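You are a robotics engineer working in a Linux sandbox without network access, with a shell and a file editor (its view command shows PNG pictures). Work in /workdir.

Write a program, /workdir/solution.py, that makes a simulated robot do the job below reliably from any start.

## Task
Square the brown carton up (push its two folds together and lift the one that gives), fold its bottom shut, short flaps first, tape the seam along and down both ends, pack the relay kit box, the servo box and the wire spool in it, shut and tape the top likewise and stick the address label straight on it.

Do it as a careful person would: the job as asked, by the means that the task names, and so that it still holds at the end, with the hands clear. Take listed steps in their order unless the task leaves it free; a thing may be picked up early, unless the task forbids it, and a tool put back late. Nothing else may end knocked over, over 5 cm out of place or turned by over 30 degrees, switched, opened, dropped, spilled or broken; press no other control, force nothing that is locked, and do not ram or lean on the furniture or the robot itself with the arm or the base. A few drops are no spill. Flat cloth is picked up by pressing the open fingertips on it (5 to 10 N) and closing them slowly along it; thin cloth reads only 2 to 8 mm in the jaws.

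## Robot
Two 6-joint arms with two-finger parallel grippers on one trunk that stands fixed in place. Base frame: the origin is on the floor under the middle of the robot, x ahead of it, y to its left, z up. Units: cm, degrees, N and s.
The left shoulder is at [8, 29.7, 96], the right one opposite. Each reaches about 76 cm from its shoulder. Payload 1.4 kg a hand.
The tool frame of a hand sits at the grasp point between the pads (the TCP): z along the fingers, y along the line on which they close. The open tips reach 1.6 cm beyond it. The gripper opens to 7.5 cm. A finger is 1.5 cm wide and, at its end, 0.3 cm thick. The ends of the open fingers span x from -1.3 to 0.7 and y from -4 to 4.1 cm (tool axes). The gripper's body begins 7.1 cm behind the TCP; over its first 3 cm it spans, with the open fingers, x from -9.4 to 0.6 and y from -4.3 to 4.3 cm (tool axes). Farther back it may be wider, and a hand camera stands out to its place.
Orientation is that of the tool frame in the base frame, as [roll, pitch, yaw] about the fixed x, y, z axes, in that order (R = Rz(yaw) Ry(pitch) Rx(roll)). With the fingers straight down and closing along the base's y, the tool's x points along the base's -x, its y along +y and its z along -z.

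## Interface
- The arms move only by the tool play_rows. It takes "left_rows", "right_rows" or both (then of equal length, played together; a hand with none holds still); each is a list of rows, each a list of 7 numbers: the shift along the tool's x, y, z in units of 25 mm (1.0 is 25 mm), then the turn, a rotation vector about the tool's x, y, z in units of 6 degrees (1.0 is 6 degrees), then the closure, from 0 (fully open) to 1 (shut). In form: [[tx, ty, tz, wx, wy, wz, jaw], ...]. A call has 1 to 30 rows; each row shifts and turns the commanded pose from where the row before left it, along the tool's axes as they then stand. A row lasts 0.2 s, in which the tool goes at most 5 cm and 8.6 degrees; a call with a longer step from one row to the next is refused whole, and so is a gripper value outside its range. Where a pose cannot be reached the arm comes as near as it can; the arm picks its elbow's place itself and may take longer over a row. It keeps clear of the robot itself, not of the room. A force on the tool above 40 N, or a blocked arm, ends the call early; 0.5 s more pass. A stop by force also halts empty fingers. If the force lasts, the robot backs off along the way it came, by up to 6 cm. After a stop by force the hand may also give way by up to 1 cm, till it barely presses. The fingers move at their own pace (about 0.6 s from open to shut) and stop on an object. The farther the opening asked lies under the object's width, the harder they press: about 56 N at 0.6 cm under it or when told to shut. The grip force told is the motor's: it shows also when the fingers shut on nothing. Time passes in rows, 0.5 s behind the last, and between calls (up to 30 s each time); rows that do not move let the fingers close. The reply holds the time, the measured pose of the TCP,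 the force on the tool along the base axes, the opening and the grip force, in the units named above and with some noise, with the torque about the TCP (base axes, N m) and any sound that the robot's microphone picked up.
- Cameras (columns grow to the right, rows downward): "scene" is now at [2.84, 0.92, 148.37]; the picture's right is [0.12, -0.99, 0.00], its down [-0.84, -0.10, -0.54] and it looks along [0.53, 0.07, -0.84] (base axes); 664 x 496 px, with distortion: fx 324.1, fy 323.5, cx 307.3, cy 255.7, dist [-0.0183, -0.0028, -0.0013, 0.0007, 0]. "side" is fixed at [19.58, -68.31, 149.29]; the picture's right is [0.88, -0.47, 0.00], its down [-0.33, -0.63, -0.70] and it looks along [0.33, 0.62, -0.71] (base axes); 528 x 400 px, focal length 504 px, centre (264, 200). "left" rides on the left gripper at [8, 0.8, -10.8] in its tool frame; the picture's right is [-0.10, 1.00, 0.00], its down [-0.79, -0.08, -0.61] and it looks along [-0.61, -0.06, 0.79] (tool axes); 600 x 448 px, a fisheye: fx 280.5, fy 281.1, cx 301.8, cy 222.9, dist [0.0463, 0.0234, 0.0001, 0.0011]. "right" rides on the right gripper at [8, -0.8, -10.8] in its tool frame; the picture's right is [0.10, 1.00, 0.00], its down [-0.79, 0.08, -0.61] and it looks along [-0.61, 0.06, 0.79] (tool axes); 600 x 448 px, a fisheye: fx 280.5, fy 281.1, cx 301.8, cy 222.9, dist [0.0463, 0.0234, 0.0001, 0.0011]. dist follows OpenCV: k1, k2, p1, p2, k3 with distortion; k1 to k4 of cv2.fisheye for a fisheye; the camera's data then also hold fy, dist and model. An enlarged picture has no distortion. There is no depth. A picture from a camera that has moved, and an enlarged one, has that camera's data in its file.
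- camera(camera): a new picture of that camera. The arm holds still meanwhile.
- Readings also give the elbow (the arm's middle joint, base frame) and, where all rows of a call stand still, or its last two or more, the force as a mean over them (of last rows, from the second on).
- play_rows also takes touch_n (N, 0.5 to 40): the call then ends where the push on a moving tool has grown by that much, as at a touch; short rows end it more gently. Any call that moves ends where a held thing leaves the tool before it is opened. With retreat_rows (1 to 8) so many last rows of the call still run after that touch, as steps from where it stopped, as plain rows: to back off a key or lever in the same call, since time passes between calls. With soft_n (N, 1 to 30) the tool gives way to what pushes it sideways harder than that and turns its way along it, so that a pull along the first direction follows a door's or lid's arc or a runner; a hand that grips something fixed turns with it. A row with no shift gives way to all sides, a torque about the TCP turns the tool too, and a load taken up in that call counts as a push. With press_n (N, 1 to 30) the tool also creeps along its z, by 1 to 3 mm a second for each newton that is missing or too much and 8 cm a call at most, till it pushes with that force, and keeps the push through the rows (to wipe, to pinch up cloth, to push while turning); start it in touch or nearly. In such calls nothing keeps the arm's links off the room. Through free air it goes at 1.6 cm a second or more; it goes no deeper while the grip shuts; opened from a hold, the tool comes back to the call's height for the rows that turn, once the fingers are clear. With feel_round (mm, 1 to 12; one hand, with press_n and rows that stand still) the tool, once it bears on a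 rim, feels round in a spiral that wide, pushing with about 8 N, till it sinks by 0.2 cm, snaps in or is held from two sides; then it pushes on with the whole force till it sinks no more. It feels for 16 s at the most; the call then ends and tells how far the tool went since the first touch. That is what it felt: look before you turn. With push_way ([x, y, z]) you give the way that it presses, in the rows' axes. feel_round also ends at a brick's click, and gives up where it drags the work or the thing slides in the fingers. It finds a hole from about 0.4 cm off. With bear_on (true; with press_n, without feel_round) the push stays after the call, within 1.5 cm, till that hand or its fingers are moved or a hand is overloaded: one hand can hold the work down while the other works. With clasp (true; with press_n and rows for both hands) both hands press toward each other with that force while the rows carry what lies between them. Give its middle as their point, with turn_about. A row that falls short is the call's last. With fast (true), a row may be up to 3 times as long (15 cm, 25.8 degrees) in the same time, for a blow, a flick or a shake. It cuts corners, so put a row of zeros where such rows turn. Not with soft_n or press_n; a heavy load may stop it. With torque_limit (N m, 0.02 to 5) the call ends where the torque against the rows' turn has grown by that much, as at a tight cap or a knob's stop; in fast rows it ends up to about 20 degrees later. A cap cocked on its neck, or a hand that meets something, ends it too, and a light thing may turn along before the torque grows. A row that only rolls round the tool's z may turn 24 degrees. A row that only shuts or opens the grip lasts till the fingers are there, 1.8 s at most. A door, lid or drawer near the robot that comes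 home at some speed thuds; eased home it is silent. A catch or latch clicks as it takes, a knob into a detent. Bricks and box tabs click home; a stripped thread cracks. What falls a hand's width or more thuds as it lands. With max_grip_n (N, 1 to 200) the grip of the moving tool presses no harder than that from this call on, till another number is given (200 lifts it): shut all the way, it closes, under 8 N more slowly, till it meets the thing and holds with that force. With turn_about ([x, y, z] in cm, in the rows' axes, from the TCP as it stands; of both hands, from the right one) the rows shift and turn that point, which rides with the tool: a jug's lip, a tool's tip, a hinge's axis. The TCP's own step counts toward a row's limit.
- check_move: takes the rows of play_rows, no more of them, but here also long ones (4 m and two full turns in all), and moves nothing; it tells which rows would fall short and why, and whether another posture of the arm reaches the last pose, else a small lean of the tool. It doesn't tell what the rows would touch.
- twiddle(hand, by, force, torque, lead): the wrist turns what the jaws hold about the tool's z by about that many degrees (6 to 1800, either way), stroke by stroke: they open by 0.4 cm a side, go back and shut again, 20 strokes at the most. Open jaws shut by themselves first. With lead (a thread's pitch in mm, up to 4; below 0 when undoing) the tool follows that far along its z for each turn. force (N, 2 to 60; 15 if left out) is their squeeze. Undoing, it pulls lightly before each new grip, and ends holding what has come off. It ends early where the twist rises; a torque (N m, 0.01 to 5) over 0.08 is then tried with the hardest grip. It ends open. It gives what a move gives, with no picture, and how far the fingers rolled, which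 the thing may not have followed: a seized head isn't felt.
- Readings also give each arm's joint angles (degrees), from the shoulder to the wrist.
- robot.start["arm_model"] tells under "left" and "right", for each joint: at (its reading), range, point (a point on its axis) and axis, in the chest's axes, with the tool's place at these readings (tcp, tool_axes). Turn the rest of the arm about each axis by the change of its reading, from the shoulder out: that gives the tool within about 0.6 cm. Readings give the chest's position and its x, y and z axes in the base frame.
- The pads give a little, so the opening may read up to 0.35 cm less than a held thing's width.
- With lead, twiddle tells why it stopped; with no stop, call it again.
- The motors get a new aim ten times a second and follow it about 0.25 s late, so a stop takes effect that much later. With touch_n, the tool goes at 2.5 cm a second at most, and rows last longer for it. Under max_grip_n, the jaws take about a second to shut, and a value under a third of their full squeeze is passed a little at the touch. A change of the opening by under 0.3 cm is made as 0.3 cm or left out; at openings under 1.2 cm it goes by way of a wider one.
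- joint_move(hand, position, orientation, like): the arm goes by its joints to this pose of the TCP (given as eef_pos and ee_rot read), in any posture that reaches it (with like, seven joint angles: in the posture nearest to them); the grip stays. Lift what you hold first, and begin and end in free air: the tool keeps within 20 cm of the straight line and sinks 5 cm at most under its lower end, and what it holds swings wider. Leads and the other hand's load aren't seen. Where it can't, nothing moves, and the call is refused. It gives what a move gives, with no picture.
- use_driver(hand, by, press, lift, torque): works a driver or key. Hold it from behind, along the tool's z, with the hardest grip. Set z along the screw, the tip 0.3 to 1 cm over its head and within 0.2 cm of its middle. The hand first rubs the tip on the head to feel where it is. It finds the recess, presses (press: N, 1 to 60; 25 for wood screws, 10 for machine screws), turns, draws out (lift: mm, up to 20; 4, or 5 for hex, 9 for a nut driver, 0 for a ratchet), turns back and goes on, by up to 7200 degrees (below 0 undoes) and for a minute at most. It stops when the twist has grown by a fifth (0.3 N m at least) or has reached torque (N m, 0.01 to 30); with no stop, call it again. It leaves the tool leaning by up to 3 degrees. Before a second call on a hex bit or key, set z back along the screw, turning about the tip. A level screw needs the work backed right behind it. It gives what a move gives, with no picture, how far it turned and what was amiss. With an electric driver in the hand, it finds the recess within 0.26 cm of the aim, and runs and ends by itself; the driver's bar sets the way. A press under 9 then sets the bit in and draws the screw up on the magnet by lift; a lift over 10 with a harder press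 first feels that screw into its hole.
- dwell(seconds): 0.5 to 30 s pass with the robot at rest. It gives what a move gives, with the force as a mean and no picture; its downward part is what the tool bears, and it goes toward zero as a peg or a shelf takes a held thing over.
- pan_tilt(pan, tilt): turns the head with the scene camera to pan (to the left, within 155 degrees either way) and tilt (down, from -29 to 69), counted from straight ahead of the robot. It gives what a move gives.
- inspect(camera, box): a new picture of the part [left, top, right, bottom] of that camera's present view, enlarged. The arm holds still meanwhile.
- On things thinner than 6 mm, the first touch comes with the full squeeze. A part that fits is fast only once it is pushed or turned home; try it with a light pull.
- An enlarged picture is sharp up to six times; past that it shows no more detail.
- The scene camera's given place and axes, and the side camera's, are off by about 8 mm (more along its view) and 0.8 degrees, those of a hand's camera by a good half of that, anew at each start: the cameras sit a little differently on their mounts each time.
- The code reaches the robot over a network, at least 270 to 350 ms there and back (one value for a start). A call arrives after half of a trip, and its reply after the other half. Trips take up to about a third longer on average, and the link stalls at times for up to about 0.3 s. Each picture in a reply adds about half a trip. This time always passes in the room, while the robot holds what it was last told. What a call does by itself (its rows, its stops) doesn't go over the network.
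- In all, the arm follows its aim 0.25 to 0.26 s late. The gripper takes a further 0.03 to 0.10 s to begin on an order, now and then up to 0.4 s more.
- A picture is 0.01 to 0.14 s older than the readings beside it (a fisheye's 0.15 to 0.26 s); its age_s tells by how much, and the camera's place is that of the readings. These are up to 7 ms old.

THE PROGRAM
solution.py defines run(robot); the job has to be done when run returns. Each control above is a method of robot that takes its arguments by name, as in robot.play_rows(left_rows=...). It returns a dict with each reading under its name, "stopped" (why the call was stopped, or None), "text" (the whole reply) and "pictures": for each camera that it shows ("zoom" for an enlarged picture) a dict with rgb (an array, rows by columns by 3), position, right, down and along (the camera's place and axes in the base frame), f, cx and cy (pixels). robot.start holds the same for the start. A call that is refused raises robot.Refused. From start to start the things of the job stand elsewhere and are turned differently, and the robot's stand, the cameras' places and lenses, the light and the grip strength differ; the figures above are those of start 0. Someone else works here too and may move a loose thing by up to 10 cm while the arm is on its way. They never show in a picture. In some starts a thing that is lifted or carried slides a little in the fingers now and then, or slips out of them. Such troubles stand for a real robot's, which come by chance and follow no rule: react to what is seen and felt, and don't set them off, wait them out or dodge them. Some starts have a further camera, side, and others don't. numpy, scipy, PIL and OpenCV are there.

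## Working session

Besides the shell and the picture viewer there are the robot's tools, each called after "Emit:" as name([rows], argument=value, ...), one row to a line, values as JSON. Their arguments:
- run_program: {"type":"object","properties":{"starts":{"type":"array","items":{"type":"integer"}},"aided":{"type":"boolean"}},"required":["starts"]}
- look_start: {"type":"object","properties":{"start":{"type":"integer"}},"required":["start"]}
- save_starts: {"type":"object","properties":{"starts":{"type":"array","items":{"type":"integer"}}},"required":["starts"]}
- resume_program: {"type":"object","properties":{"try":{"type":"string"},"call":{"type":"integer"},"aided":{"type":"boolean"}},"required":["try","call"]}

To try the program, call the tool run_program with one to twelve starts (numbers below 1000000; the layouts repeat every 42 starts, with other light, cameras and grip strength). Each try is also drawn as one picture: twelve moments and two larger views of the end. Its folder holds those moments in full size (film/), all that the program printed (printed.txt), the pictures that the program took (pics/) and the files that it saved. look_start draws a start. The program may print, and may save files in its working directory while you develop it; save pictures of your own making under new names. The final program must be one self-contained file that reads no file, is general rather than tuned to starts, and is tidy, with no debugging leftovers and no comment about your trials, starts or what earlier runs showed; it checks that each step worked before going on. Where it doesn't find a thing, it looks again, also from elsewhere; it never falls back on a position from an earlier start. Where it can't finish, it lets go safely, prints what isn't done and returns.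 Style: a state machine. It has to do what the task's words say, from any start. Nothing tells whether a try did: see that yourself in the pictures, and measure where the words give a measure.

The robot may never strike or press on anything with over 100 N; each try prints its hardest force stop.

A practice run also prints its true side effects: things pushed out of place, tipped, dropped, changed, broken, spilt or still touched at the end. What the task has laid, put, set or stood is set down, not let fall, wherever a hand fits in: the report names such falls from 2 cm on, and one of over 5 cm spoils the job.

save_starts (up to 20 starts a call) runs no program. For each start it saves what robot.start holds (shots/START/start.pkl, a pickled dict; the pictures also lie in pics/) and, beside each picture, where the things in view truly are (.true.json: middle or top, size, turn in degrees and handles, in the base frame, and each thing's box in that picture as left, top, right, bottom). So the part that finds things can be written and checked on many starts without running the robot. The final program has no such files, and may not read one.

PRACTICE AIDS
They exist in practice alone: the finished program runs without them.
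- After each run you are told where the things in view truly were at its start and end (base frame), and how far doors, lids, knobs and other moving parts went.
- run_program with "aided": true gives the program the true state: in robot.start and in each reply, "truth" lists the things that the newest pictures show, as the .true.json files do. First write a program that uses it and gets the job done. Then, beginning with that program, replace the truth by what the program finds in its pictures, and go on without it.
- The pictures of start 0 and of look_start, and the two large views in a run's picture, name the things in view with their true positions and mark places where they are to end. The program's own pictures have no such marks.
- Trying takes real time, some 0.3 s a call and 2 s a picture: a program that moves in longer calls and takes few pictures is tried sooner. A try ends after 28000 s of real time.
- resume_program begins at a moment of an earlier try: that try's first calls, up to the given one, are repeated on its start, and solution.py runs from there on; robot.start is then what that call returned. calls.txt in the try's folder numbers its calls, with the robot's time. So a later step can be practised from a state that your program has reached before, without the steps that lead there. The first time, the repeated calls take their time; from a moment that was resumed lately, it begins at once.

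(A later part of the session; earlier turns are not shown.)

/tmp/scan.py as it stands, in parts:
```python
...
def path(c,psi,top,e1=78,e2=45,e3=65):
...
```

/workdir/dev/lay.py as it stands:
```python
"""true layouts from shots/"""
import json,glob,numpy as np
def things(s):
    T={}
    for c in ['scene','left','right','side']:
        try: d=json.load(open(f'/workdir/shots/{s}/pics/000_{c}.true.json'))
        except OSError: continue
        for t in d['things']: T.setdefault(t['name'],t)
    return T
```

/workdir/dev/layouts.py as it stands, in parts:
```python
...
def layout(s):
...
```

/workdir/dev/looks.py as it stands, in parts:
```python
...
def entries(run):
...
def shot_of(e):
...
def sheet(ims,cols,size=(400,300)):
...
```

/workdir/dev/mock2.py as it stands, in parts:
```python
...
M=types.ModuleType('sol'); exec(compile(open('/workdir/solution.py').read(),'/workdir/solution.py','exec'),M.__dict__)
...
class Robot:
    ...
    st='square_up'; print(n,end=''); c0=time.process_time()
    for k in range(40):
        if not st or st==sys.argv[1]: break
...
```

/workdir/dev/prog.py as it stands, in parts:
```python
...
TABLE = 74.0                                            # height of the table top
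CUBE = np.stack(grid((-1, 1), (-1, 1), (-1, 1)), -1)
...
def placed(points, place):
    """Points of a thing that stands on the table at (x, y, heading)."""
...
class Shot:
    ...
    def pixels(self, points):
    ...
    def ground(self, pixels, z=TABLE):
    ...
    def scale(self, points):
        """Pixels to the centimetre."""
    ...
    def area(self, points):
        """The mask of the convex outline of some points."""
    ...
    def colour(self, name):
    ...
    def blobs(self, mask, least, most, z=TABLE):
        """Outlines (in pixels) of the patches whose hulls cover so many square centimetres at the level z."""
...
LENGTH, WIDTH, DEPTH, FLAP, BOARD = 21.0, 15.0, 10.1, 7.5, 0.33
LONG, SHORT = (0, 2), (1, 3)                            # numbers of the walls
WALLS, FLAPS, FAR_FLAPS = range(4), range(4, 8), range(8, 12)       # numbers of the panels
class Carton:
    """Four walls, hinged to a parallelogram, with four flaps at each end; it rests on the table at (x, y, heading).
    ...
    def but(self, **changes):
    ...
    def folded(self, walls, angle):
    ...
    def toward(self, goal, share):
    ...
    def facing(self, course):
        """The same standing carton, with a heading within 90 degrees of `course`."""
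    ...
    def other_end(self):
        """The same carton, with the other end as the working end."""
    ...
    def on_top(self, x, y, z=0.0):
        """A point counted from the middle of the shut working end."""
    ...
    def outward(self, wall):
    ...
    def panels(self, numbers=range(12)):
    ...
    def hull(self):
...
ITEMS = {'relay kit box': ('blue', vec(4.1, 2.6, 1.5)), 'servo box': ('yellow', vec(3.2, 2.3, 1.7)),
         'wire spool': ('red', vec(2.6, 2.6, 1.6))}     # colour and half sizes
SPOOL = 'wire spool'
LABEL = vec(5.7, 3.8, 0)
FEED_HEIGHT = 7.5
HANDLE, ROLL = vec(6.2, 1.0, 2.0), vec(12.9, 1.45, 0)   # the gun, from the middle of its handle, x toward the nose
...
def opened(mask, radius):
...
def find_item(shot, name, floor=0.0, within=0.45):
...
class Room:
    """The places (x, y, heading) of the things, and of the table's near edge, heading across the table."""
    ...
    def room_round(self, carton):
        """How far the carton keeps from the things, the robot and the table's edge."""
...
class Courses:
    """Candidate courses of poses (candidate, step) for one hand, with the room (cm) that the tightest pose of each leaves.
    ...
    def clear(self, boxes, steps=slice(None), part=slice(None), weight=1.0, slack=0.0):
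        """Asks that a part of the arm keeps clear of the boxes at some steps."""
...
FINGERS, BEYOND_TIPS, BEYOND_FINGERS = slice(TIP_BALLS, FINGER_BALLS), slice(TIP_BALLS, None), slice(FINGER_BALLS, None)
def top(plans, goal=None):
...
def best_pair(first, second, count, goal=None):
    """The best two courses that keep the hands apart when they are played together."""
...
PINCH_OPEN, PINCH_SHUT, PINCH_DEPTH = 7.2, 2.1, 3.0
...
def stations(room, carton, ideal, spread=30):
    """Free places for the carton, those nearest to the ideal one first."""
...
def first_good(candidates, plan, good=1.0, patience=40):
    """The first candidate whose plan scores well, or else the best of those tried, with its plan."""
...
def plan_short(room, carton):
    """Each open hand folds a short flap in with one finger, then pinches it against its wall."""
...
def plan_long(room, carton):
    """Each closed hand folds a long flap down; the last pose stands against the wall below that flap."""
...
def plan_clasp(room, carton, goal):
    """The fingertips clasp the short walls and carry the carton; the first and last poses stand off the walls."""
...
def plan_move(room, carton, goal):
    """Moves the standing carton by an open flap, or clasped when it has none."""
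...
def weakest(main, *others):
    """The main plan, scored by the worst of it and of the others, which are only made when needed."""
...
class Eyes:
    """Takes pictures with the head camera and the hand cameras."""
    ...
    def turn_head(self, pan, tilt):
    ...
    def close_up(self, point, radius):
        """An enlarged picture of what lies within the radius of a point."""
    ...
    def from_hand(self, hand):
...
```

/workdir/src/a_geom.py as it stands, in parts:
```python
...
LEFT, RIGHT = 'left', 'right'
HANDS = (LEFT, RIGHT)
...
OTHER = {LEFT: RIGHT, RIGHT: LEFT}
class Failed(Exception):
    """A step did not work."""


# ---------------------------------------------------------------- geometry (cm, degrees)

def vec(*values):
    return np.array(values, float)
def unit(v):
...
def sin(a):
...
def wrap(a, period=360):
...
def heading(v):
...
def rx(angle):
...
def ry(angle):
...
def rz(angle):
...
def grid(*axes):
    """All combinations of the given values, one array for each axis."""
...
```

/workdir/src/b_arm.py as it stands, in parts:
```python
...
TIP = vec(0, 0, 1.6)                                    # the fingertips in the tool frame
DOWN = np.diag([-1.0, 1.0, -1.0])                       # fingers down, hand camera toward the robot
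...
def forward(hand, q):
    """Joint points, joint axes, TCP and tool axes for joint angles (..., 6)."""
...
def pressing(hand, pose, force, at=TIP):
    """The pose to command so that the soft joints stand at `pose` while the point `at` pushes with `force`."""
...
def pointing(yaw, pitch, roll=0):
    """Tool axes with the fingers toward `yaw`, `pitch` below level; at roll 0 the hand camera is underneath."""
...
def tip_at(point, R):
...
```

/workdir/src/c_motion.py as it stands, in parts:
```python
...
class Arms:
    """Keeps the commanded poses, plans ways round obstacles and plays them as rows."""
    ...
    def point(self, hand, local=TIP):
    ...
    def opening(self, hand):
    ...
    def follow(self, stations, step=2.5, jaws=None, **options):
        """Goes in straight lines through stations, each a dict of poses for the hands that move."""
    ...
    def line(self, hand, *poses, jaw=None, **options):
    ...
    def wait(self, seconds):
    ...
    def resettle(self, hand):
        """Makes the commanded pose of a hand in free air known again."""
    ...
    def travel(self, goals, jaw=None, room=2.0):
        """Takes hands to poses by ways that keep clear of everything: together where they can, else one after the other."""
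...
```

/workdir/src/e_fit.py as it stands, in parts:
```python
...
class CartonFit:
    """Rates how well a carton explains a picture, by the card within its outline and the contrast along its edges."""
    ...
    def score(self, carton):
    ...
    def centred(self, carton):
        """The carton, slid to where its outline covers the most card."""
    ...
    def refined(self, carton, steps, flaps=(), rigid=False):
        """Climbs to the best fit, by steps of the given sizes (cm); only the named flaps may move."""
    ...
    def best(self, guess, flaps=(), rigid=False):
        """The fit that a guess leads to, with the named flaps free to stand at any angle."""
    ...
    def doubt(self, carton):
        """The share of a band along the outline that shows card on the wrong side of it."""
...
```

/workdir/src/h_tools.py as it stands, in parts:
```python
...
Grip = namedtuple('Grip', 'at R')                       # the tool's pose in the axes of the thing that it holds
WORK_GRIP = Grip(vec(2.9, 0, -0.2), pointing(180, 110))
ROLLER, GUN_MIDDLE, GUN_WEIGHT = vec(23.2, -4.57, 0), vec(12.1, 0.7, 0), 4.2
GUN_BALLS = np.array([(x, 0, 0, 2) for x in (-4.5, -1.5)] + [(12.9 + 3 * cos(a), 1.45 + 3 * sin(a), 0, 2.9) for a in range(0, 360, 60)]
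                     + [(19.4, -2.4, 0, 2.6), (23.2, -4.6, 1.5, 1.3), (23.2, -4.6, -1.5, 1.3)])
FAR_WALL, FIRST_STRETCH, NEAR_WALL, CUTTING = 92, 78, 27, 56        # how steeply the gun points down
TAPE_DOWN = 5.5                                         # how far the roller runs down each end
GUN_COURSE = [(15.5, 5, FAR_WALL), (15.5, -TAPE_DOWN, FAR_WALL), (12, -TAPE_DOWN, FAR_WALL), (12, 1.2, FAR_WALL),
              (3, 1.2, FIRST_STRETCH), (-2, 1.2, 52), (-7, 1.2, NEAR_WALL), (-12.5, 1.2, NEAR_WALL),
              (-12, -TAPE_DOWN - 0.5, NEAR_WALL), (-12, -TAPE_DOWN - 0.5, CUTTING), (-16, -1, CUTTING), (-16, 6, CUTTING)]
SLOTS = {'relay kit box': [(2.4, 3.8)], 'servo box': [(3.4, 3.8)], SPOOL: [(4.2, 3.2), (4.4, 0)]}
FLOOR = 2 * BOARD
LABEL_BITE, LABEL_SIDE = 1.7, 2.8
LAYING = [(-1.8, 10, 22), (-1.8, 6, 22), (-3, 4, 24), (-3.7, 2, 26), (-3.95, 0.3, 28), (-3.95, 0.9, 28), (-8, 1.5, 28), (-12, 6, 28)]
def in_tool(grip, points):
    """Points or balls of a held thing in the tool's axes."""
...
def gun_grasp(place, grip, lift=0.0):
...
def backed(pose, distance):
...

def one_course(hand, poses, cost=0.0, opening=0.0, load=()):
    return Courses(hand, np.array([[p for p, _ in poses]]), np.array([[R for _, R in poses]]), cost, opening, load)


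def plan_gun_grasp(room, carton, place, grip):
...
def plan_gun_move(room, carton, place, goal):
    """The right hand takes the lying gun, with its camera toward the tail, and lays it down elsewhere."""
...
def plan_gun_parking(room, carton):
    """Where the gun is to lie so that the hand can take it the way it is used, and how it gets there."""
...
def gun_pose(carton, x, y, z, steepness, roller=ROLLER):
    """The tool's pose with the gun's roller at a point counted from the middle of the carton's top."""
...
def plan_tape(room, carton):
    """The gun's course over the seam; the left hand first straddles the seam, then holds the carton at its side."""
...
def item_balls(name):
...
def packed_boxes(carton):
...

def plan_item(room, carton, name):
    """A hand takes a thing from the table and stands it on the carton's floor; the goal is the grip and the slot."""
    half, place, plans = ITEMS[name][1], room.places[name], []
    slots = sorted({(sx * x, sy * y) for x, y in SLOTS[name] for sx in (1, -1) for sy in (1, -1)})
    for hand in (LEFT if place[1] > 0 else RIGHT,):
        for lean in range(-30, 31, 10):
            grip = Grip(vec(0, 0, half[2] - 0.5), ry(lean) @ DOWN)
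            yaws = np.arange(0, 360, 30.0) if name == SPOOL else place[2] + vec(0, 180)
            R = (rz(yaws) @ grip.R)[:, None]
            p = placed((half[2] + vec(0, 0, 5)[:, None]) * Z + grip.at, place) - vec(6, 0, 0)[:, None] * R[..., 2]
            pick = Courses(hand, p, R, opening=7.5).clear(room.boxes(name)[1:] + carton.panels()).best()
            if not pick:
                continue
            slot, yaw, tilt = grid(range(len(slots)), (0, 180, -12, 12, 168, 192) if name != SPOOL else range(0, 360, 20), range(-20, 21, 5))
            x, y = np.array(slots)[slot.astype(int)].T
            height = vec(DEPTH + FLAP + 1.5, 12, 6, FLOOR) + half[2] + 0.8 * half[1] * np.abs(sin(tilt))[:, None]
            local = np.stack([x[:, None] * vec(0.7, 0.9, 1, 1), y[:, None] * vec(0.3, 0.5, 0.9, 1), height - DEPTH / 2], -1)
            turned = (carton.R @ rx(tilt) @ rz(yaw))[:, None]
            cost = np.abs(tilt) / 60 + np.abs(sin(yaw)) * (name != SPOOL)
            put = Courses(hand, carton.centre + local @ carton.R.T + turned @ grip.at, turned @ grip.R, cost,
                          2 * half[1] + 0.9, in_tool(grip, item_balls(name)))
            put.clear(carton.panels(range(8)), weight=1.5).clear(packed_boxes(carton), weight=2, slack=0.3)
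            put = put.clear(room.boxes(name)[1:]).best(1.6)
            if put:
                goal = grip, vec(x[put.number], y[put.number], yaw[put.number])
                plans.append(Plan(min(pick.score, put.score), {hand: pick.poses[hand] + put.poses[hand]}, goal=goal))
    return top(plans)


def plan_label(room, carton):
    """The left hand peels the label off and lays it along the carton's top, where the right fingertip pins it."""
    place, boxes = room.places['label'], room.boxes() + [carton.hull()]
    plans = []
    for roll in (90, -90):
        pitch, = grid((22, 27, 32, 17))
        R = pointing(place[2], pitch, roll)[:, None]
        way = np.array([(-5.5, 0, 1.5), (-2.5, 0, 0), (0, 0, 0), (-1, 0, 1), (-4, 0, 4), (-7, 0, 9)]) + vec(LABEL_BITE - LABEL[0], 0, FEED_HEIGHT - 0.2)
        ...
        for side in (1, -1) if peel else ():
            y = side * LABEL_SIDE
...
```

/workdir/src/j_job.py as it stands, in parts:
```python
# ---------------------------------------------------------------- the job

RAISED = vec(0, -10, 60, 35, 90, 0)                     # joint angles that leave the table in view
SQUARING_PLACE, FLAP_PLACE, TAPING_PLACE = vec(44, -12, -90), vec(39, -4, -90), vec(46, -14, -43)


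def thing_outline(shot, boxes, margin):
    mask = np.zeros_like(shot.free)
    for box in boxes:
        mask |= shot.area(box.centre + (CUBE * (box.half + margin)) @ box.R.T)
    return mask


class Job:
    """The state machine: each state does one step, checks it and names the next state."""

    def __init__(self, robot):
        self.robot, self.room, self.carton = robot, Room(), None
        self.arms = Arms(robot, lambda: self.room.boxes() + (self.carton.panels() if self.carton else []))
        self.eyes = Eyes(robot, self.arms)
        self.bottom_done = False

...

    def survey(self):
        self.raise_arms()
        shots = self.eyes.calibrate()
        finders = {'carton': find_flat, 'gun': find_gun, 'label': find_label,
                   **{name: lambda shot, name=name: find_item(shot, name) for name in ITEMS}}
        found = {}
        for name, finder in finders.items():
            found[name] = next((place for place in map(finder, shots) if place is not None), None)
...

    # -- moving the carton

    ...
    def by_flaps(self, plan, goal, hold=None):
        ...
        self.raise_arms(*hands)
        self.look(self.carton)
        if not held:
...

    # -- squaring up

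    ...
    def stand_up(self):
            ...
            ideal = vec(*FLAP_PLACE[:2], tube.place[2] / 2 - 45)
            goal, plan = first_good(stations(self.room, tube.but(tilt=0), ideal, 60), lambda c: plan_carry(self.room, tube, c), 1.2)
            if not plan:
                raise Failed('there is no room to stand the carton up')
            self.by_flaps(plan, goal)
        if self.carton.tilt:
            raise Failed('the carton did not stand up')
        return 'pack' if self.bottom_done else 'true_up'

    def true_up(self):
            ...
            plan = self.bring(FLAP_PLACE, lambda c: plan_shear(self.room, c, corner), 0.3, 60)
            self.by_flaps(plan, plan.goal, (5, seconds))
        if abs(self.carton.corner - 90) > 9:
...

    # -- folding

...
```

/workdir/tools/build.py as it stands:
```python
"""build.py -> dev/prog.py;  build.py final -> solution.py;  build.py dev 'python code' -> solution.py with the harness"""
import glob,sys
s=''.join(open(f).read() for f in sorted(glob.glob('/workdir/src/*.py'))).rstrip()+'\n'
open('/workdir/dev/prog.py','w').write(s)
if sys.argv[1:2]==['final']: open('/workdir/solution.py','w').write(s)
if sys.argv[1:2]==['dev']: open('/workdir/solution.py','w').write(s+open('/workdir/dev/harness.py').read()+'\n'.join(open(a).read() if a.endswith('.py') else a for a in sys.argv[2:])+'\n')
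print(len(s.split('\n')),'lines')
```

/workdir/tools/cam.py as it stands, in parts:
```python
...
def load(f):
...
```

```bash
cd /workdir; python3 - <<'E'
def sub(f,a,b,n=1):
    s=open(f).read(); assert a in s,(f,a); open(f,'w').write(s.replace(a,b,n))
sub('src/a_geom.py','''    """A step did not work."""
''','''    """A step did not work."""


class Moved(Failed):
    """A thing is no longer where it was seen."""
''')
f='src/h_tools.py'
s=open(f).read(); a=s.index("def plan_item("); b=s.index("def plan_label(")
s=s[:a]+'''def plan_pick(room, carton, name, hand, grip):
    """From above a thing down to it and up again."""
    half, place = ITEMS[name][1], room.places[name]
    R = (rz(np.arange(0, 360, 30.0) if name == SPOOL else place[2] + vec(0, 180)) @ grip.R)[:, None]
    p = placed((half[2] + vec(0, 0, 5)[:, None]) * Z + grip.at, place) - vec(6, 0, 0)[:, None] * R[..., 2]
    return Courses(hand, p, R, opening=7.5).clear(room.boxes(name)[1:] + carton.panels()).best()


def plan_put(room, carton, name, hand, grip):
    """From above the carton down to a free slot on its floor; the goal is that slot."""
    half = ITEMS[name][1]
    slots = np.array(sorted({(sx * x, sy * y) for x, y in SLOTS[name] for sx in (1, -1) for sy in (1, -1)}))
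    slot, yaw, tilt = grid(range(len(slots)), range(0, 360, 20) if name == SPOOL else (0, 180, -12, 12, 168, 192), range(-20, 21, 5))
    x, y = slots[slot.astype(int)].T
    height = vec(DEPTH + FLAP + 1.5, 12, 6, FLOOR) + half[2] + 0.8 * half[1] * np.abs(sin(tilt))[:, None]
    local = np.stack([x[:, None] * vec(0.7, 0.9, 1, 1), y[:, None] * vec(0.3, 0.5, 0.9, 1), height - DEPTH / 2], -1)
    turned = (carton.R @ rx(tilt) @ rz(yaw))[:, None]
    courses = Courses(hand, carton.centre + local @ carton.R.T + turned @ grip.at, turned @ grip.R,
                      np.abs(tilt) / 60 + np.abs(sin(yaw)) * (name != SPOOL), 2 * half[1] + LET_GO, in_tool(grip, item_balls(name)))
    courses.clear(carton.panels(range(8)), weight=1.5).clear(packed_boxes(carton), weight=2, slack=0.3)
    plan = courses.clear(room.boxes(name)[1:]).best(1.6)
    return plan and plan._replace(goal=vec(x[plan.number], y[plan.number], yaw[plan.number]))


def plan_item(room, carton, name):
    """The pick whose grip suits the putting down best; the goal is that grip."""
    hand, plans = LEFT if room.places[name][1] > -5 else RIGHT, []
    for lean in range(-30, 31, 10):
        grip = Grip((ITEMS[name][1][2] - 0.5) * Z, ry(lean) @ DOWN)
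        plan = weakest(plan_pick(room, carton, name, hand, grip), lambda: plan_put(room, carton, name, hand, grip))
        plans.append(plan and plan._replace(goal=grip))
    return top(plans)


def plan_peel(room, carton, roll):
    """The left hand takes the label by its free end and lifts it off the feeder."""
    place, pitch = room.places['label'], vec(22, 27, 32, 17)
    R = pointing(place[2], pitch, roll)[:, None]
    way = np.array([(-5.5, 0, 1.5), (-2.7, 0, 0), (0, 0, 0), (-1, 0, 1), (-4, 0, 4), (-7, 0, 9)])
    tips = placed(way + vec(LABEL_BITE - LABEL[0], 0, FEED_HEIGHT - 0.2), place)
    courses = Courses(LEFT, tips - R @ TIP, R, np.abs(pitch - 22) / 30, 5)
    return courses.clear(room.boxes() + [carton.hull()], part=BEYOND_FINGERS).best()


def plan_stick(room, carton, roll):
    """The left hand lays the label along the carton's top, where the right fingertip pins it."""
    boxes, plans = room.boxes() + [carton.hull()], []
    yaw, pitch = grid(range(-30, 121, 15), range(35, 81, 15))
    R = pointing(yaw, pitch)[:, None]
    for y in (LABEL_SIDE, -LABEL_SIDE):
        lay = one_course(LEFT, [tip_at(carton.on_top(x, y, z), carton.R @ pointing(0, slope, roll)) for x, z, slope in LAYING], 0, 1.2)
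        tips = np.array([carton.on_top(4, y, z) for z in (5, 5, 5, 5, 4, 0.3, 0.3, 5)])
        pin = Courses(RIGHT, tips - R @ TIP, R, (80 - pitch) / 200)
        plans.append(best_pair(*[courses.clear(boxes, part=BEYOND_FINGERS) for courses in (lay, pin)], 12))
    return top(plans)


def plan_label(room, carton):
    """The peeling whose grip suits the sticking best; the goal is the hand's roll."""
    return top(top([weakest(plan_peel(room, carton, roll), lambda: plan_stick(room, carton, roll))], roll) for roll in (90, -90))


'''
s=s.replace("FLOOR = 2 * BOARD\n","FLOOR, LET_GO = 2 * BOARD, 0.9\n")
s=s.replace("def one_course(",'''def laden(pose, grip, share=1.0):
    """The pose to command while the right hand bears a share of the gun's weight."""
    return pressing(RIGHT, pose, share * GUN_WEIGHT * Z, in_tool(grip, GUN_MIDDLE))


def one_course(''')
open(f,'w').write(s)

f='src/j_job.py'
s=open(f).read()
keep=s[s.index("    # -- squaring up"):s.index("    # -- folding")]
survey=s[s.index("    def survey(self):"):s.index("    # -- moving the carton")]
open('src/j_worker.py','w').write('''# ---------------------------------------------------------------- what all steps share

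RAISED = vec(0, -10, 60, 35, 90, 0)                     # joint angles that leave the table in view
FINDERS = {'gun': find_gun, 'label': find_label, **{name: lambda shot, name=name: find_item(shot, name) for name in ITEMS}}
Held = namedtuple('Held', 'name grip place')            # the place is where it can be set down


class Worker:
    """Looks at the carton and the things, moves the carton, and takes up and sets down things."""

    def __init__(self, robot):
        self.robot, self.room, self.carton, self.held = robot, Room(), None, {}
        self.arms = Arms(robot, lambda: self.room.boxes() + (self.carton.panels() if self.carton else []))
        self.eyes = Eyes(robot, self.arms)

    def raise_arms(self, *hands):
        goals = {hand: forward(hand, RAISED)[2:] for hand in hands or HANDS}
        far = {hand: goal for hand, goal in goals.items() if np.linalg.norm(goal[0] - self.arms.aim[hand][0]) > 3}
        if far:
            self.arms.travel(far)
        for hand in goals:
            self.arms.resettle(hand)

    def look(self, *guesses):
        """Finds how the carton stands: close to a guess if it can, else by a search of the whole table."""
        guesses = guesses or (self.carton,)
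        for attempt in range(4):
            centre = guesses[0].centre
            fit = CartonFit(self.eyes.close_up(centre, 24), centre)
            seen = max((fit.best(guess, () if guess.tilt else WALLS) for guess in guesses), key=fit.score)
            if fit.doubt(seen) < 0.2 and np.linalg.norm(seen.centre - centre) < 6:
                self.carton = seen
                return
            self.raise_arms()
            pan = heading(centre) + (0, 25, -25, 0)[attempt]
            guesses = (seen,) if fit.doubt(seen) < 0.2 else find_carton(self.eyes.turn_head(pan, 57), self.carton) or guesses
        raise Failed('the carton is not to be made out')

    def still_there(self):
        """Looks again when the hands have come near, as the carton may have been moved meanwhile."""
        before = self.carton
        fit = CartonFit(self.eyes.close_up(before.centre, 24), before.centre)
        seen = fit.best(before, rigid=True)
        if np.abs(seen.points - before.points)[WALLS].max() > 1.3 and fit.score(seen) > fit.score(before) + 15:
            self.carton = seen
            raise Moved('the carton has been moved')

    def find(self, name):
        """Looks for a thing where it was last seen, then all round."""
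        before = self.room.places[name]
        for pan in (None, heading(before), 0, 45, -45):
            if pan is not None:
                self.raise_arms()
                before = FINDERS[name](self.eyes.turn_head(pan, 57))
            if before is not None:
                middle = placed(ROLL * 0.7 if name == 'gun' else 3 * Z, before)
                place = FINDERS[name](self.eyes.close_up(middle, 19 if name == 'gun' else 14))
                if place is not None or pan is not None:
                    self.room.places[name] = before if place is None else place
                    return
        raise Failed('the %s is not to be seen' % name)

    def close_look(self, hand, name):
        """How far a thing lies from where it is thought to be, as the hand above it sees it."""
        self.eyes.from_hand(hand)
        return np.zeros(3)

    # -- moving the carton

    def approach(self, plan, jaw):
        self.arms.travel({hand: poses[0] for hand, poses in plan.poses.items()}, jaw)
        self.still_there()

    def play(self, plan, steps, **options):
        return self.arms.follow([{hand: poses[k] for hand, poses in plan.poses.items()} for k in steps], **options)

    def by_flaps(self, plan, pause=None, seconds=0):
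        """Takes hold of flaps, goes through the plan and lets go."""
        hands, count, before = list(plan.poses), len(next(iter(plan.poses.values()))), self.carton
        self.approach(plan, 0.5 if before.tilt == 0 else 0.07)
        self.play(plan, [1], step=1.2)
        held = self.arms.grip(hands, 1) > 0.1
        if held:
            self.play(plan, range(2, pause or count - 1), step=1.5)
            if pause:
                self.arms.wait(seconds)
                self.play(plan, range(pause, count - 1), step=1.5)
            self.carton = plan.goal
        self.arms.grip(hands, 0.55)
        self.play(plan, [-1 if held else 0], step=1.5)
        self.raise_arms(*hands)
        self.look()
        if not held:
            raise Failed('the flap was missed')

    def by_clasp(self, plan):
        """Carries the carton between the fingertips."""
        self.approach(plan, 1)
        self.play(plan, [1], step=0.6)
        courses = [{hand: poses[k] for hand, poses in plan.poses.items()} for k in range(1, len(plan.poses[LEFT]) - 1)]
        force = 9 if self.carton.flaps[4:].min() > 80 or self.carton.flaps[:4].min() > 80 else 4
        self.arms.follow([{hand: pressing(hand, pose, force * unit(poses[OTHER[hand]][0] - pose[0])) for hand, pose in poses.items()}
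                          for poses in courses], step=1)
        self.carton = plan.goal
        self.play(plan, [-2, -1], step=0.6)
        self.raise_arms()
        self.look()

    def bring(self, ideal, plan, good=1.0, spread=30):
        """Takes the standing carton to a place where `plan` can be done, if it isn't at one, and returns that plan."""
        for attempt in range(4):
            self.carton = self.carton.facing(ideal[2])
            made = plan(self.carton)
            if attempt == 3 or made and made.score >= good:
                break
            _, way = first_good(stations(self.room, self.carton, ideal, spread),
                                lambda goal: weakest(plan_move(self.room, self.carton, goal), lambda: plan(goal)), good + 0.4)
            if not way and not made:
                halfway = self.carton.toward(self.carton.but(place=ideal), 0.5)
                _, way = first_good(stations(self.room, self.carton, halfway.place, 10), lambda goal: plan_move(self.room, self.carton, goal))
            if not way or made and made.score > way.score - 0.3:
                break
            (self.by_flaps if len(way.poses) == 1 else self.by_clasp)(way)
            good = min(good, way.score / 2)
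        if not made:
            raise Failed('there is no room to work on the carton')
        return made

    # -- taking up and setting down

    def take_up(self, hand, name, grip, poses, width):
        """Goes down through the first two poses and shuts the jaws on a thing of that width."""
        arms = self.arms
        arms.travel({hand: poses[0]}, 0.2 if name == 'gun' else 0)
        off = self.close_look(hand, name)
        arms.line(hand, *[(p + off, R) for p, R in poses[:2]], step=1)
        if abs(arms.grip([hand], 1) - width) > 0.7:
            arms.grip([hand], 0)
            arms.line(hand, poses[0], step=1.5)
            raise Failed('the %s was missed' % name)
        self.held[hand] = Held(name, grip, self.room.places.pop(name))
        arms.load[hand] = in_tool(grip, GUN_BALLS + vec(0, 0, 0, 1.5) if name == 'gun' else item_balls(name))

    def let_go(self, hand, opening):
        self.arms.grip([hand], max(0, 1 - opening / 7.5))
        self.arms.load[hand] = ()
        return self.held.pop(hand)

    def take_gun(self, grip):
        place = self.room.places['gun']
        grasp = gun_grasp(place, grip)
        self.take_up(RIGHT, 'gun', grip, [backed(grasp, 7), grasp], 2 * HANDLE[1])
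        self.arms.line(RIGHT, laden(gun_grasp(place, grip, 3), grip), step=0.7)

    def lay_gun(self, place):
        """Lowers the gun from just above a place, until the table bears it, and lets go."""
        grip = self.held[RIGHT].grip
        self.arms.line(RIGHT, laden(gun_grasp(place, grip, 2.5), grip), step=1)
        self.arms.line(RIGHT, laden(gun_grasp(place, grip), grip, 0.5), gun_grasp(place, grip, -0.2), step=0.4)
        self.let_go(RIGHT, 6)
        self.room.places['gun'] = place
        self.arms.line(RIGHT, backed(gun_grasp(place, grip), 7), step=1.5)

    def move_gun(self, goal):
        plan = plan_gun_move(self.room, self.carton, self.room.places['gun'], goal)
        if not plan:
            raise Failed('there is no room to move the gun')
        self.take_gun(plan.goal)
        self.arms.line(RIGHT, *[laden(pose, plan.goal) for pose in plan.poses[RIGHT][2:-2]], step=1.2)
        self.lay_gun(goal)
        self.raise_arms(RIGHT)
        self.find('gun')

    def set_down(self, hand):
        """Puts what a hand holds back where it was taken from."""
        name, grip, place = self.held[hand]
        if name == 'gun':
            self.arms.travel({RIGHT: laden(gun_grasp(place, grip, 7), grip)})
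            self.lay_gun(place)
        else:
            self.room.places[name] = place
            poses = plan_pick(self.room, self.carton, name, hand, grip).poses[hand]
            self.arms.travel({hand: poses[2]})
            self.arms.line(hand, poses[1], step=0.7)
            self.let_go(hand, 7.5)
            self.arms.line(hand, poses[0], step=1.5)


class Stroke:
    """Runs the gun's roller over the carton: x counts toward its far end and z from its top."""

    def __init__(self, arms, carton):
        self.arms, self.carton, self.roller, self.side, self.heard = arms, carton, ROLLER, 0.0, ''

    def where(self):
        return (self.arms.point(RIGHT, in_tool(WORK_GRIP, self.roller)) - self.carton.on_top(0, 0)) @ self.carton.R

    def command(self, x, z, steepness, push=(0, 0)):
        pose = laden(gun_pose(self.carton, x, self.side, z, steepness, self.roller), WORK_GRIP)
        return pressing(RIGHT, pose, self.carton.R @ vec(push[0], 0, push[1]), in_tool(WORK_GRIP, self.roller))

    def go(self, x, z, steepness, push=(0, 0), step=0.5):
        """Goes there, pushing along x and z with so many newtons, and returns the x and z that it got to."""
        if not self.arms.line(RIGHT, self.command(x, z, steepness, push), step=step):
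            raise Failed('the gun is held up')
        self.heard += ''.join(re.findall('heard:.*', self.arms.reply['text']))
        x, y, z = self.where()
        self.side = np.clip(self.side - 0.35 * y, -2, 2)
        return x, z

    def up_far_end(self):
        for push in (7, 10):
            self.go(15, -TAPE_DOWN, FAR_WALL, step=1)
            self.go(14, -TAPE_DOWN, FAR_WALL)
            x, _ = self.go(12, -TAPE_DOWN, FAR_WALL, (-push, 0))
            wall, _ = self.go(x, -1.5, FAR_WALL, (-push, 0))
            if 'rip' in self.heard:
                break
        else:
            raise Failed('the tape does not stick')
        for height in np.arange(-1.2, 4.5, 0.3):
            x, z = self.go(wall, height, FAR_WALL, (-5, 0))
            if x < wall - 1.6:
                break
        _, z = self.go(x - 0.5, z, FAR_WALL - 2, (0, -6))
        return self.go(3, z, FIRST_STRETCH, (0, -7), 0.7)[1]

    def down_near_end(self, z):
        self.go(-2, z, 52, (0, -7), 0.7)
        _, level = self.go(-7, z + 0.5, NEAR_WALL, (0, -8), 0.7)
        for along in np.arange(-7.5, -16, -0.5):
            x, z = self.go(along, level, NEAR_WALL, (0, -8))
            if z < level - 0.8:
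                break
        self.go(x, level - 2.6, NEAR_WALL)
        wall, _ = self.go(x, level - 2.8, NEAR_WALL, (7, 0))
        self.go(wall, level - 1.7 - TAPE_DOWN, NEAR_WALL, (7, 0))
        self.heard = ''
        for steepness in (40, 48, CUTTING, CUTTING + 8):
            if 'snap' not in self.heard:
                self.go(wall, level - 1.7 - TAPE_DOWN, steepness, (5, 0))

    def away(self):
        for x, z, steepness in GUN_COURSE[-2:]:
            self.go(x, z, steepness, step=1)


''')
open(f,'w').write('''# ---------------------------------------------------------------- the job

SQUARING_PLACE, FLAP_PLACE, TAPING_PLACE = vec(44, -12, -90), vec(39, -4, -90), vec(42, -15, -49)
TIPPING_PLACE, PACKING_PLACE = vec(44, -10, -90), vec(38, 0, -120)


def thing_outline(shot, boxes, margin):
    mask = np.zeros_like(shot.free)
    for box in boxes:
        mask |= shot.area(box.centre + (CUBE * (box.half + margin)) @ box.R.T)
    return mask


class Job(Worker):
    """The state machine: each state does one step, checks it and names the next state."""

    def __init__(self, robot):
        super().__init__(robot)
        self.bottom_done, self.gun_home, self.label_roll = False, None, None

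'''+survey.replace('''        finders = {'carton': find_flat, 'gun': find_gun, 'label': find_label,
                   **{name: lambda shot, name=name: find_item(shot, name) for name in ITEMS}}
''','').replace("finders.items()","{'carton': find_flat, **FINDERS}.items()")
+keep.replace("self.look(self.carton)","self.look()").replace("self.by_flaps(plan, goal)","self.by_flaps(plan)").replace("self.by_flaps(plan, plan.goal, (5, seconds))","self.by_flaps(plan, 6, seconds)").replace("'pack' if","'pick' if").replace("            goal, plan = first_good(stations(self.room, tube","            _, plan = first_good(stations(self.room, tube")
+'''    # -- folding and taping

    def fold_short(self):
        self.look()
        if self.carton.flaps[list(SHORT)].min() > 87:
            return 'fold_long'
        plan = self.bring(FLAP_PLACE, lambda c: plan_short(self.room, c), 0.7)
        self.approach(plan, 1 - PINCH_OPEN / 7.5)
        self.play(plan, range(1, 5), step=1.2)
        self.play(plan, [5], step=0.2, jaws=dict.fromkeys(HANDS, 1 - PINCH_SHUT / 7.5), jaws_over=(0, 1))
        self.arms.wait(25)
        self.play(plan, [4], step=0.4, jaws=dict.fromkeys(HANDS, 1 - PINCH_OPEN / 7.5), jaws_over=(0, 1))
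        self.play(plan, [6], step=1.5)
        self.carton = self.carton.folded(SHORT, 90)
        self.raise_arms()
        self.look()
        if self.carton.flaps[list(SHORT)].min() < 84:
            raise Failed('a short flap springs back too far')
        return 'fold_long'

    def fold_long(self):
        """Folds one long flap while the other hand backs the carton, then the other."""
        self.look()
        if self.carton.flaps[list(LONG)].min() > 44:
            return 'fetch_gun'
        plan = self.bring(TAPING_PLACE, lambda c: weakest(plan_tape(self.room, c), lambda: plan_long(self.room, c)))
        plan, arms = plan_long(self.room, self.carton), self.arms
        left, right = plan.poses[LEFT], plan.poses[RIGHT]
        self.approach(plan, 1)
        arms.line(LEFT, (left[6][0] + 1.5 * self.carton.outward(2), left[6][1]), left[6], step=1)
        arms.line(RIGHT, *right[1:6], pressing(RIGHT, right[5], -6 * Z), step=1)
        arms.line(LEFT, (left[6][0] + 1.5 * self.carton.outward(2), left[6][1]), *left[:6], pressing(LEFT, left[5], -6 * Z), step=1)
        arms.wait(30)
        self.play(plan, (5, 4, 3, 2, 1), step=1.2)
        self.carton = self.carton.folded(LONG, 52)
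        self.raise_arms()
        self.look()
        if self.carton.flaps[list(LONG)].min() < 42:
            raise Failed('a long flap springs back too far')
        return 'fetch_gun'

    def fetch_gun(self):
        self.bring(TAPING_PLACE, lambda c: plan_tape(self.room, c), 0.3)
        self.find('gun')
        for _ in range(3):
            plan = plan_gun_grasp(self.room, self.carton, self.room.places['gun'], WORK_GRIP)
            if plan and plan.score > 0.6:
                self.take_gun(WORK_GRIP)
                self.arms.line(RIGHT, laden(plan.poses[RIGHT][2], WORK_GRIP), step=1.5)
                return 'tape'
            parking = plan_gun_parking(self.room, self.carton)
            if parking is not None:
                self.move_gun(parking)
        raise Failed('the gun cannot be taken in hand')

    def tape(self):
        self.look()
        arms, plan = self.arms, plan_tape(self.room, self.carton)
        if not plan:
            raise Failed('there is no room to tape the carton')
        stroke, left = Stroke(arms, self.carton.folded(WALLS, 90)), plan.poses[LEFT]
        arms.travel({RIGHT: stroke.command(*GUN_COURSE[0])})
        stroke.go(*GUN_COURSE[0])
        self.eyes.close_up(arms.point(RIGHT, in_tool(WORK_GRIP, ROLL)), 18)
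        arms.travel({LEFT: left[0]}, 0)
        self.still_there()
        arms.line(LEFT, left[1], step=0.6)
        arms.line(LEFT, left[2], pressing(LEFT, left[2], -18 * Z), step=0.4, jaw=0.35, jaws_over=(0, 0.5))
        self.eyes.close_up(self.carton.centre, 24)
        level = stroke.up_far_end()
        arms.line(LEFT, left[2], left[1], step=0.6)
        arms.line(LEFT, left[3], step=1, jaw=1)
        arms.line(LEFT, pressing(LEFT, left[4], -15 * Z), step=0.5)
        stroke.down_near_end(level)
        stroke.away()
        arms.line(LEFT, left[4], left[3], step=0.6)
        self.carton = stroke.carton
        self.raise_arms(LEFT)
        self.set_down(RIGHT)
        self.raise_arms()
        self.look()
        if self.carton.flaps[list(LONG)].min() < 80:
            raise Failed('the tape does not hold the flaps')
        return 'return_gun' if self.bottom_done else 'turn_over'

    def turn_over(self):
        """Lays the carton on its side, open end toward the robot."""
        self.look()
        if self.carton.tilt == 0:
            self.by_clasp(self.bring(TIPPING_PLACE, lambda c: abs(c.place[2] + 90) < 25 and plan_clasp(self.room, c, c.but(tilt=-90)), 0.7))
        if self.carton.tilt != -90:
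            raise Failed('the carton did not tip over')
        self.carton, self.bottom_done = self.carton.other_end(), True
        return 'stand_up'

    # -- packing

    def pick(self):
        name = next((name for name in ITEMS if name not in self.carton.contents), None)
        if name is None:
            return 'fold_short'
        self.look()
        self.find(name)
        plan = self.bring(PACKING_PLACE, lambda c: plan_item(self.room, c, name), 0.6)
        (hand, poses), = plan.poses.items()
        self.take_up(hand, name, plan.goal, poses, 2 * ITEMS[name][1][1])
        self.arms.line(hand, poses[2], step=1.5)
        return 'put'

    def put(self):
        (hand, (name, grip, _)), = self.held.items()
        self.look()
        plan = plan_put(self.room, self.carton, name, hand, grip)
        if not plan:
            raise Failed('there is no room for the %s in the carton' % name)
        self.approach(plan, None)
        self.eyes.from_hand(hand)
        self.play(plan, (1, 2), step=1.2)
        self.play(plan, [3], step=0.6)
        self.let_go(hand, self.arms.opening(hand) + LET_GO)
        self.play(plan, (2, 1, 0), step=1.5)
        self.eyes.from_hand(hand)
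        self.carton = self.carton.but(contents={**self.carton.contents, name: plan.goal})
        self.raise_arms()
        return 'pick'

    # -- finishing

    def return_gun(self):
        self.find('gun')
        for _ in range(3):
            place = self.room.places['gun']
            if np.linalg.norm(placed(ROLL, place) - placed(ROLL, self.gun_home)) < 2 and abs(wrap(place[2] - self.gun_home[2])) < 10:
                return 'peel'
            self.move_gun(self.gun_home)
        raise Failed('the gun is not back in its place')

    def peel(self):
        self.look()
        self.find('label')
        plan, arms = self.bring(TAPING_PLACE, lambda c: plan_label(self.room, c), 0.4), self.arms
        arms.travel({LEFT: plan.poses[LEFT][0]}, 0.35)
        self.close_look(LEFT, 'label')
        self.play(plan, (1, 2), step=0.5)
        arms.grip([LEFT], 1)
        self.play(plan, (3, 4, 5), step=0.5)
        self.label_roll = plan.goal
        return 'stick'

    def stick(self):
        self.look()
        arms, plan = self.arms, plan_stick(self.room, self.carton, self.label_roll)
        if not plan:
            raise Failed('there is no room to stick the label on')
        left, right = plan.poses[LEFT], plan.poses[RIGHT]
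        arms.travel({LEFT: left[0]}, room=9)
        self.still_there()
        self.eyes.close_up(arms.point(LEFT), 12)
        arms.line(LEFT, *left[1:5], step=0.5)
        self.eyes.close_up(arms.point(LEFT), 12)
        arms.travel({RIGHT: right[4]}, 1)
        arms.line(RIGHT, right[5], pressing(RIGHT, right[5], -6 * Z), step=0.5)
        arms.line(LEFT, left[5], step=0.15, jaw=0.84, jaws_over=(0, 1))
        arms.line(LEFT, *left[6:], step=0.5)
        arms.line(RIGHT, right[5], right[7], step=0.5)
        self.raise_arms()
        self.look()
        return None


''')
open('src/e_fit.py','a').write('''def find_carton(shot, like):
    """The two likeliest ways in which a carton, with its flaps as they were, stands in a wide picture."""
    fit, guesses = CartonFit(shot, like.centre), []
    stances = [(tilt, like.corner) for tilt in {0, 90, like.tilt}] if like.corner > 30 else []
    if like.flaps.max() < 30:
        stances += [(90, 2), (90, 55), (0, 60)]
    for blob in shot.blobs(opened(shot.colour('card') | shot.colour('tape'), 2), 220, 3000)[:3]:
        middle = shot.ground((blob.min(0) + blob.max(0)) / 2, TABLE + 6)
        guesses += [fit.centred(like.but(place=np.r_[middle, like.place[2] + a], tilt=tilt, corner=corner))
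                    for tilt, corner in stances for a in range(-90, 90, 15)]
    guesses = [fit.refined(guess, (1.5, 0.6)) for guess in sorted(guesses, key=fit.area_score)[-6:]]
    return sorted(guesses, key=fit.score)[:-3:-1]


''')
E
python3 tools/build.py; cat > dev/mock_extra.py <<'E'
class MockJob(MockJob):
    def look(s,*g): s.carton=g[0] if g else s.carton; s.robot.t+=1.5
    def still_there(s): pass
    def find(s,n): pass
    def close_look(s,*a): return np.zeros(3)
    def take_up(s,hand,name,grip,poses,width): s.robot.w=width; M.Job.take_up(s,hand,name,grip,poses,width); s.robot.w=.3
    def __init__(s,r):
        M.Job.__init__(s,r); s.eyes.close_up=s.eyes.from_hand=lambda *a:None
_rep=Robot.rep
def rep(s,stopped=None):
    r=_rep(s,stopped)
    for h in M.HANDS: r[h+'_grip_width']=max(getattr(s,'w',.3),r[h+'_grip_width'])
    return r
Robot.rep=rep
E
sed -i 's/range(40):/range(60):/' dev/mock2.py; python3 tools/build.py dev >/dev/null; timeout 560 python3 dev/mock2.py END 11
```

```text
2006 linesTraceback (most recent call last):
  File "/workdir/dev/mock2.py", line 4, in <module>
    import layouts
  File "/workdir/dev/layouts.py", line 3, in <module>
    from prog import *
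  File "/workdir/dev/prog.py", line 1459, in <module>
    class Job(Worker):
              ^^^^^^
NameError: name 'Worker' is not defined
```

```bash
cd /workdir; mv src/j_job.py src/k_job.py; python3 tools/build.py dev >/dev/null; timeout 560 python3 dev/mock2.py END 11
```

```text
11 | square_up | stand_up | true_up [[ 35.  -6. -92.] 1.7] | fold_short [[ 35.  -6. -92.] 1.8] | fold_long [[ 41. -15. -49.] 1.8] | fetch_gun [[ 41. -15. -49.] 1.9] | tape | turn_over [[ 44. -12. -91.] 1.7] | stand_up | pick [[ 38.  -6. -92.] -0.3] (9s) | put | pick FAILED there is no room to work on the carton  t=556 cpu=116
```

```bash
cd /workdir; cat > dev/t_pack.py <<'E'
import sys,time; sys.path[:0]=['/workdir/dev']
from layouts import *
import prog
r,flat=layout(11)
up=Carton(vec(46,-14,-43),flaps=[0,0,0,0,90,90,90,90])
def slots(c,name,hand):
    half=ITEMS[name][1]; out={}
    S=np.array(sorted({(sx * x, sy * y) for x, y in SLOTS[name] for sx in (1, -1) for sy in (1, -1)}))
    for s in S:
        best=(0,)
        yaw,tilt=grid(range(0, 360, 20) if name == SPOOL else (0, 180), range(-20, 21, 5)); x,y=s[0]+0*yaw,s[1]+0*yaw
        for lean in range(-40,41,10):
            grip = Grip((half[2] - 0.5) * Z, ry(lean) @ DOWN)
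            height = vec(DEPTH + FLAP + 1.5, 12, 6, FLOOR) + half[2] + 0.8 * half[1] * np.abs(sin(tilt))[:, None]
            local = np.stack([x[:, None] * vec(0.7, 0.9, 1, 1), y[:, None] * vec(0.3, 0.5, 0.9, 1), height - DEPTH / 2], -1)
            turned = (c.R @ rx(tilt) @ rz(yaw))[:, None]
            p=Courses(hand, c.centre + local @ c.R.T + turned @ grip.at, turned @ grip.R,0, 2 * half[1] + LET_GO, in_tool(grip, item_balls(name))).clear(c.panels(range(8))).best()
            if p and p.score>best[0]: best=(round(p.score,1),lean,int(yaw[p.number]),int(tilt[p.number]))
        out[tuple(s)]=best
    return out
for pl in ((38,-6,-92),(38,0,-120),(36,2,-135),(42,4,-135),(34,0,-150),(40,8,-110),(40,-4,-135)):
    c=up.but(place=vec(*pl)); print(pl,round(r.room_round(c),1))
    for n in ITEMS: print('  ',n[:5],slots(c,n,LEFT))
E
python3 dev/t_pack.py
```

```text
(38, -6, -92) 6.2
   relay {(-2.4, -3.8): (0,), (-2.4, 3.8): (0,), (2.4, -3.8): (0,), (2.4, 3.8): (0.0, -10, 0, 20)}
   servo {(-3.4, -3.8): (0,), (-3.4, 3.8): (0,), (3.4, -3.8): (0,), (3.4, 3.8): (0,)}
   wire  {(-4.4, 0.0): (0,), (-4.2, -3.2): (0,), (-4.2, 3.2): (0,), (4.2, -3.2): (0,), (4.2, 3.2): (0,), (4.4, 0.0): (0.1, 20, 160, 15)}
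(38, 0, -120) 3.0
   relay {(-2.4, -3.8): (0,), (-2.4, 3.8): (0.0, -10, 180, 20), (2.4, -3.8): (0,), (2.4, 3.8): (0.0, -10, 0, 20)}
   servo {(-3.4, -3.8): (0,), (-3.4, 3.8): (0,), (3.4, -3.8): (0,), (3.4, 3.8): (0,)}
   wire  {(-4.4, 0.0): (0,), (-4.2, -3.2): (0,), (-4.2, 3.2): (0,), (4.2, -3.2): (0,), (4.2, 3.2): (0.1, 20, 180, 20), (4.4, 0.0): (0,)}
(36, 2, -135) 0.1
   relay {(-2.4, -3.8): (0,), (-2.4, 3.8): (0.0, -10, 180, 20), (2.4, -3.8): (0,), (2.4, 3.8): (0.0, -10, 0, 20)}
   servo {(-3.4, -3.8): (0,), (-3.4, 3.8): (0,), (3.4, -3.8): (0,), (3.4, 3.8): (0,)}
   wire  {(-4.4, 0.0): (0,), (-4.2, -3.2): (0,), (-4.2, 3.2): (0.1, 20, 0, 20), (4.2, -3.2): (0,), (4.2, 3.2): (0.1, 20, 180, 20), (4.4, 0.0): (0,)}
(42, 4, -135) 0.1
   relay {(-2.4, -3.8): (0,), (-2.4, 3.8): (0.0, -10, 180, 20), (2.4, -3.8): (0,), (2.4, 3.8): (0.0, -10, 0, 20)}
   servo {(-3.4, -3.8): (0,), (-3.4, 3.8): (0,), (3.4, -3.8): (0,), (3.4, 3.8): (0,)}
   wire  {(-4.4, 0.0): (0,), (-4.2, -3.2): (0,), (-4.2, 3.2): (0.1, 20, 0, 20), (4.2, -3.2): (0,), (4.2, 3.2): (0.1, 20, 180, 20), (4.4, 0.0): (0,)}
(34, 0, -150) -2.1
   relay {(-2.4, -3.8): (0,), (-2.4, 3.8): (0.0, -10, 180, 20), (2.4, -3.8): (0,), (2.4, 3.8): (0.0, -10, 0, 20)}
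   servo {(-3.4, -3.8): (0,), (-3.4, 3.8): (0,), (3.4, -3.8): (0,), (3.4, 3.8): (0,)}
   wire  {(-4.4, 0.0): (0,), (-4.2, -3.2): (0,), (-4.2, 3.2): (0.1, 20, 0, 20), (4.2, -3.2): (0,), (4.2, 3.2): (0,), (4.4, 0.0): (0,)}
(40, 8, -110) 1.3
   relay {(-2.4, -3.8): (0,), (-2.4, 3.8): (0.0, -10, 180, 20), (2.4, -3.8): (0,), (2.4, 3.8): (0.0, -10, 0, 20)}
   servo {(-3.4, -3.8): (0,), (-3.4, 3.8): (0,), (3.4, -3.8): (0,), (3.4, 3.8): (0,)}
   wire  {(-4.4, 0.0): (0,), (-4.2, -3.2): (0,), (-4.2, 3.2): (0,), (4.2, -3.2): (0,), (4.2, 3.2): (0.1, 20, 180, 20), (4.4, 0.0): (0,)}
(40, -4, -135) 4.1
   relay {(-2.4, -3.8): (0,), (-2.4, 3.8): (0.0, -10, 180, 20), (2.4, -3.8): (0,), (2.4, 3.8): (0.0, -10, 0, 20)}
   servo {(-3.4, -3.8): (0,), (-3.4, 3.8): (0,), (3.4, -3.8): (0,), (3.4, 3.8): (0,)}
   wire  {(-4.4, 0.0): (0,), (-4.2, -3.2): (0,), (-4.2, 3.2): (0.1, 20, 0, 20), (4.2, -3.2): (0,), (4.2, 3.2): (0.1, 20, 180, 20), (4.4, 0.0): (0,)}
```

```bash
cd /workdir; python3 - <<'E'
import sys; sys.path[:0]=['dev']
from looks import *
E=entries('runs/052_start11'); ims=[]
for k,box in ((12,(400,0,640,200)),(12,(0,120,240,320)),(4,(330,250,600,480))):
    e=E[k]; shot=shot_of(e); im=cv2.resize(shot.picture['rgb'][:,:,::-1],None,fx=3,fy=3,interpolation=cv2.INTER_CUBIC); im=np.clip(im*1.8,0,255).astype(np.uint8); raw=im.copy()
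    B=e[5]; n=len(B)//2
    for b in np.vstack([B[:34],B[n:n+34]]):
        p=shot.pixels(b[:3])*3+1; cv2.circle(im,(int(p[0]),int(p[1])),int(3*b[3]*shot.scale(b[:3])),(0,255,0),1)
    ims+=[x[3*box[1]:3*box[3],3*box[0]:3*box[2]] for x in (raw,im)]
sheet([ims[i] for i in (0,2,4,1,3,5)],3,(540,450))
E
```

```text
(no output)
```

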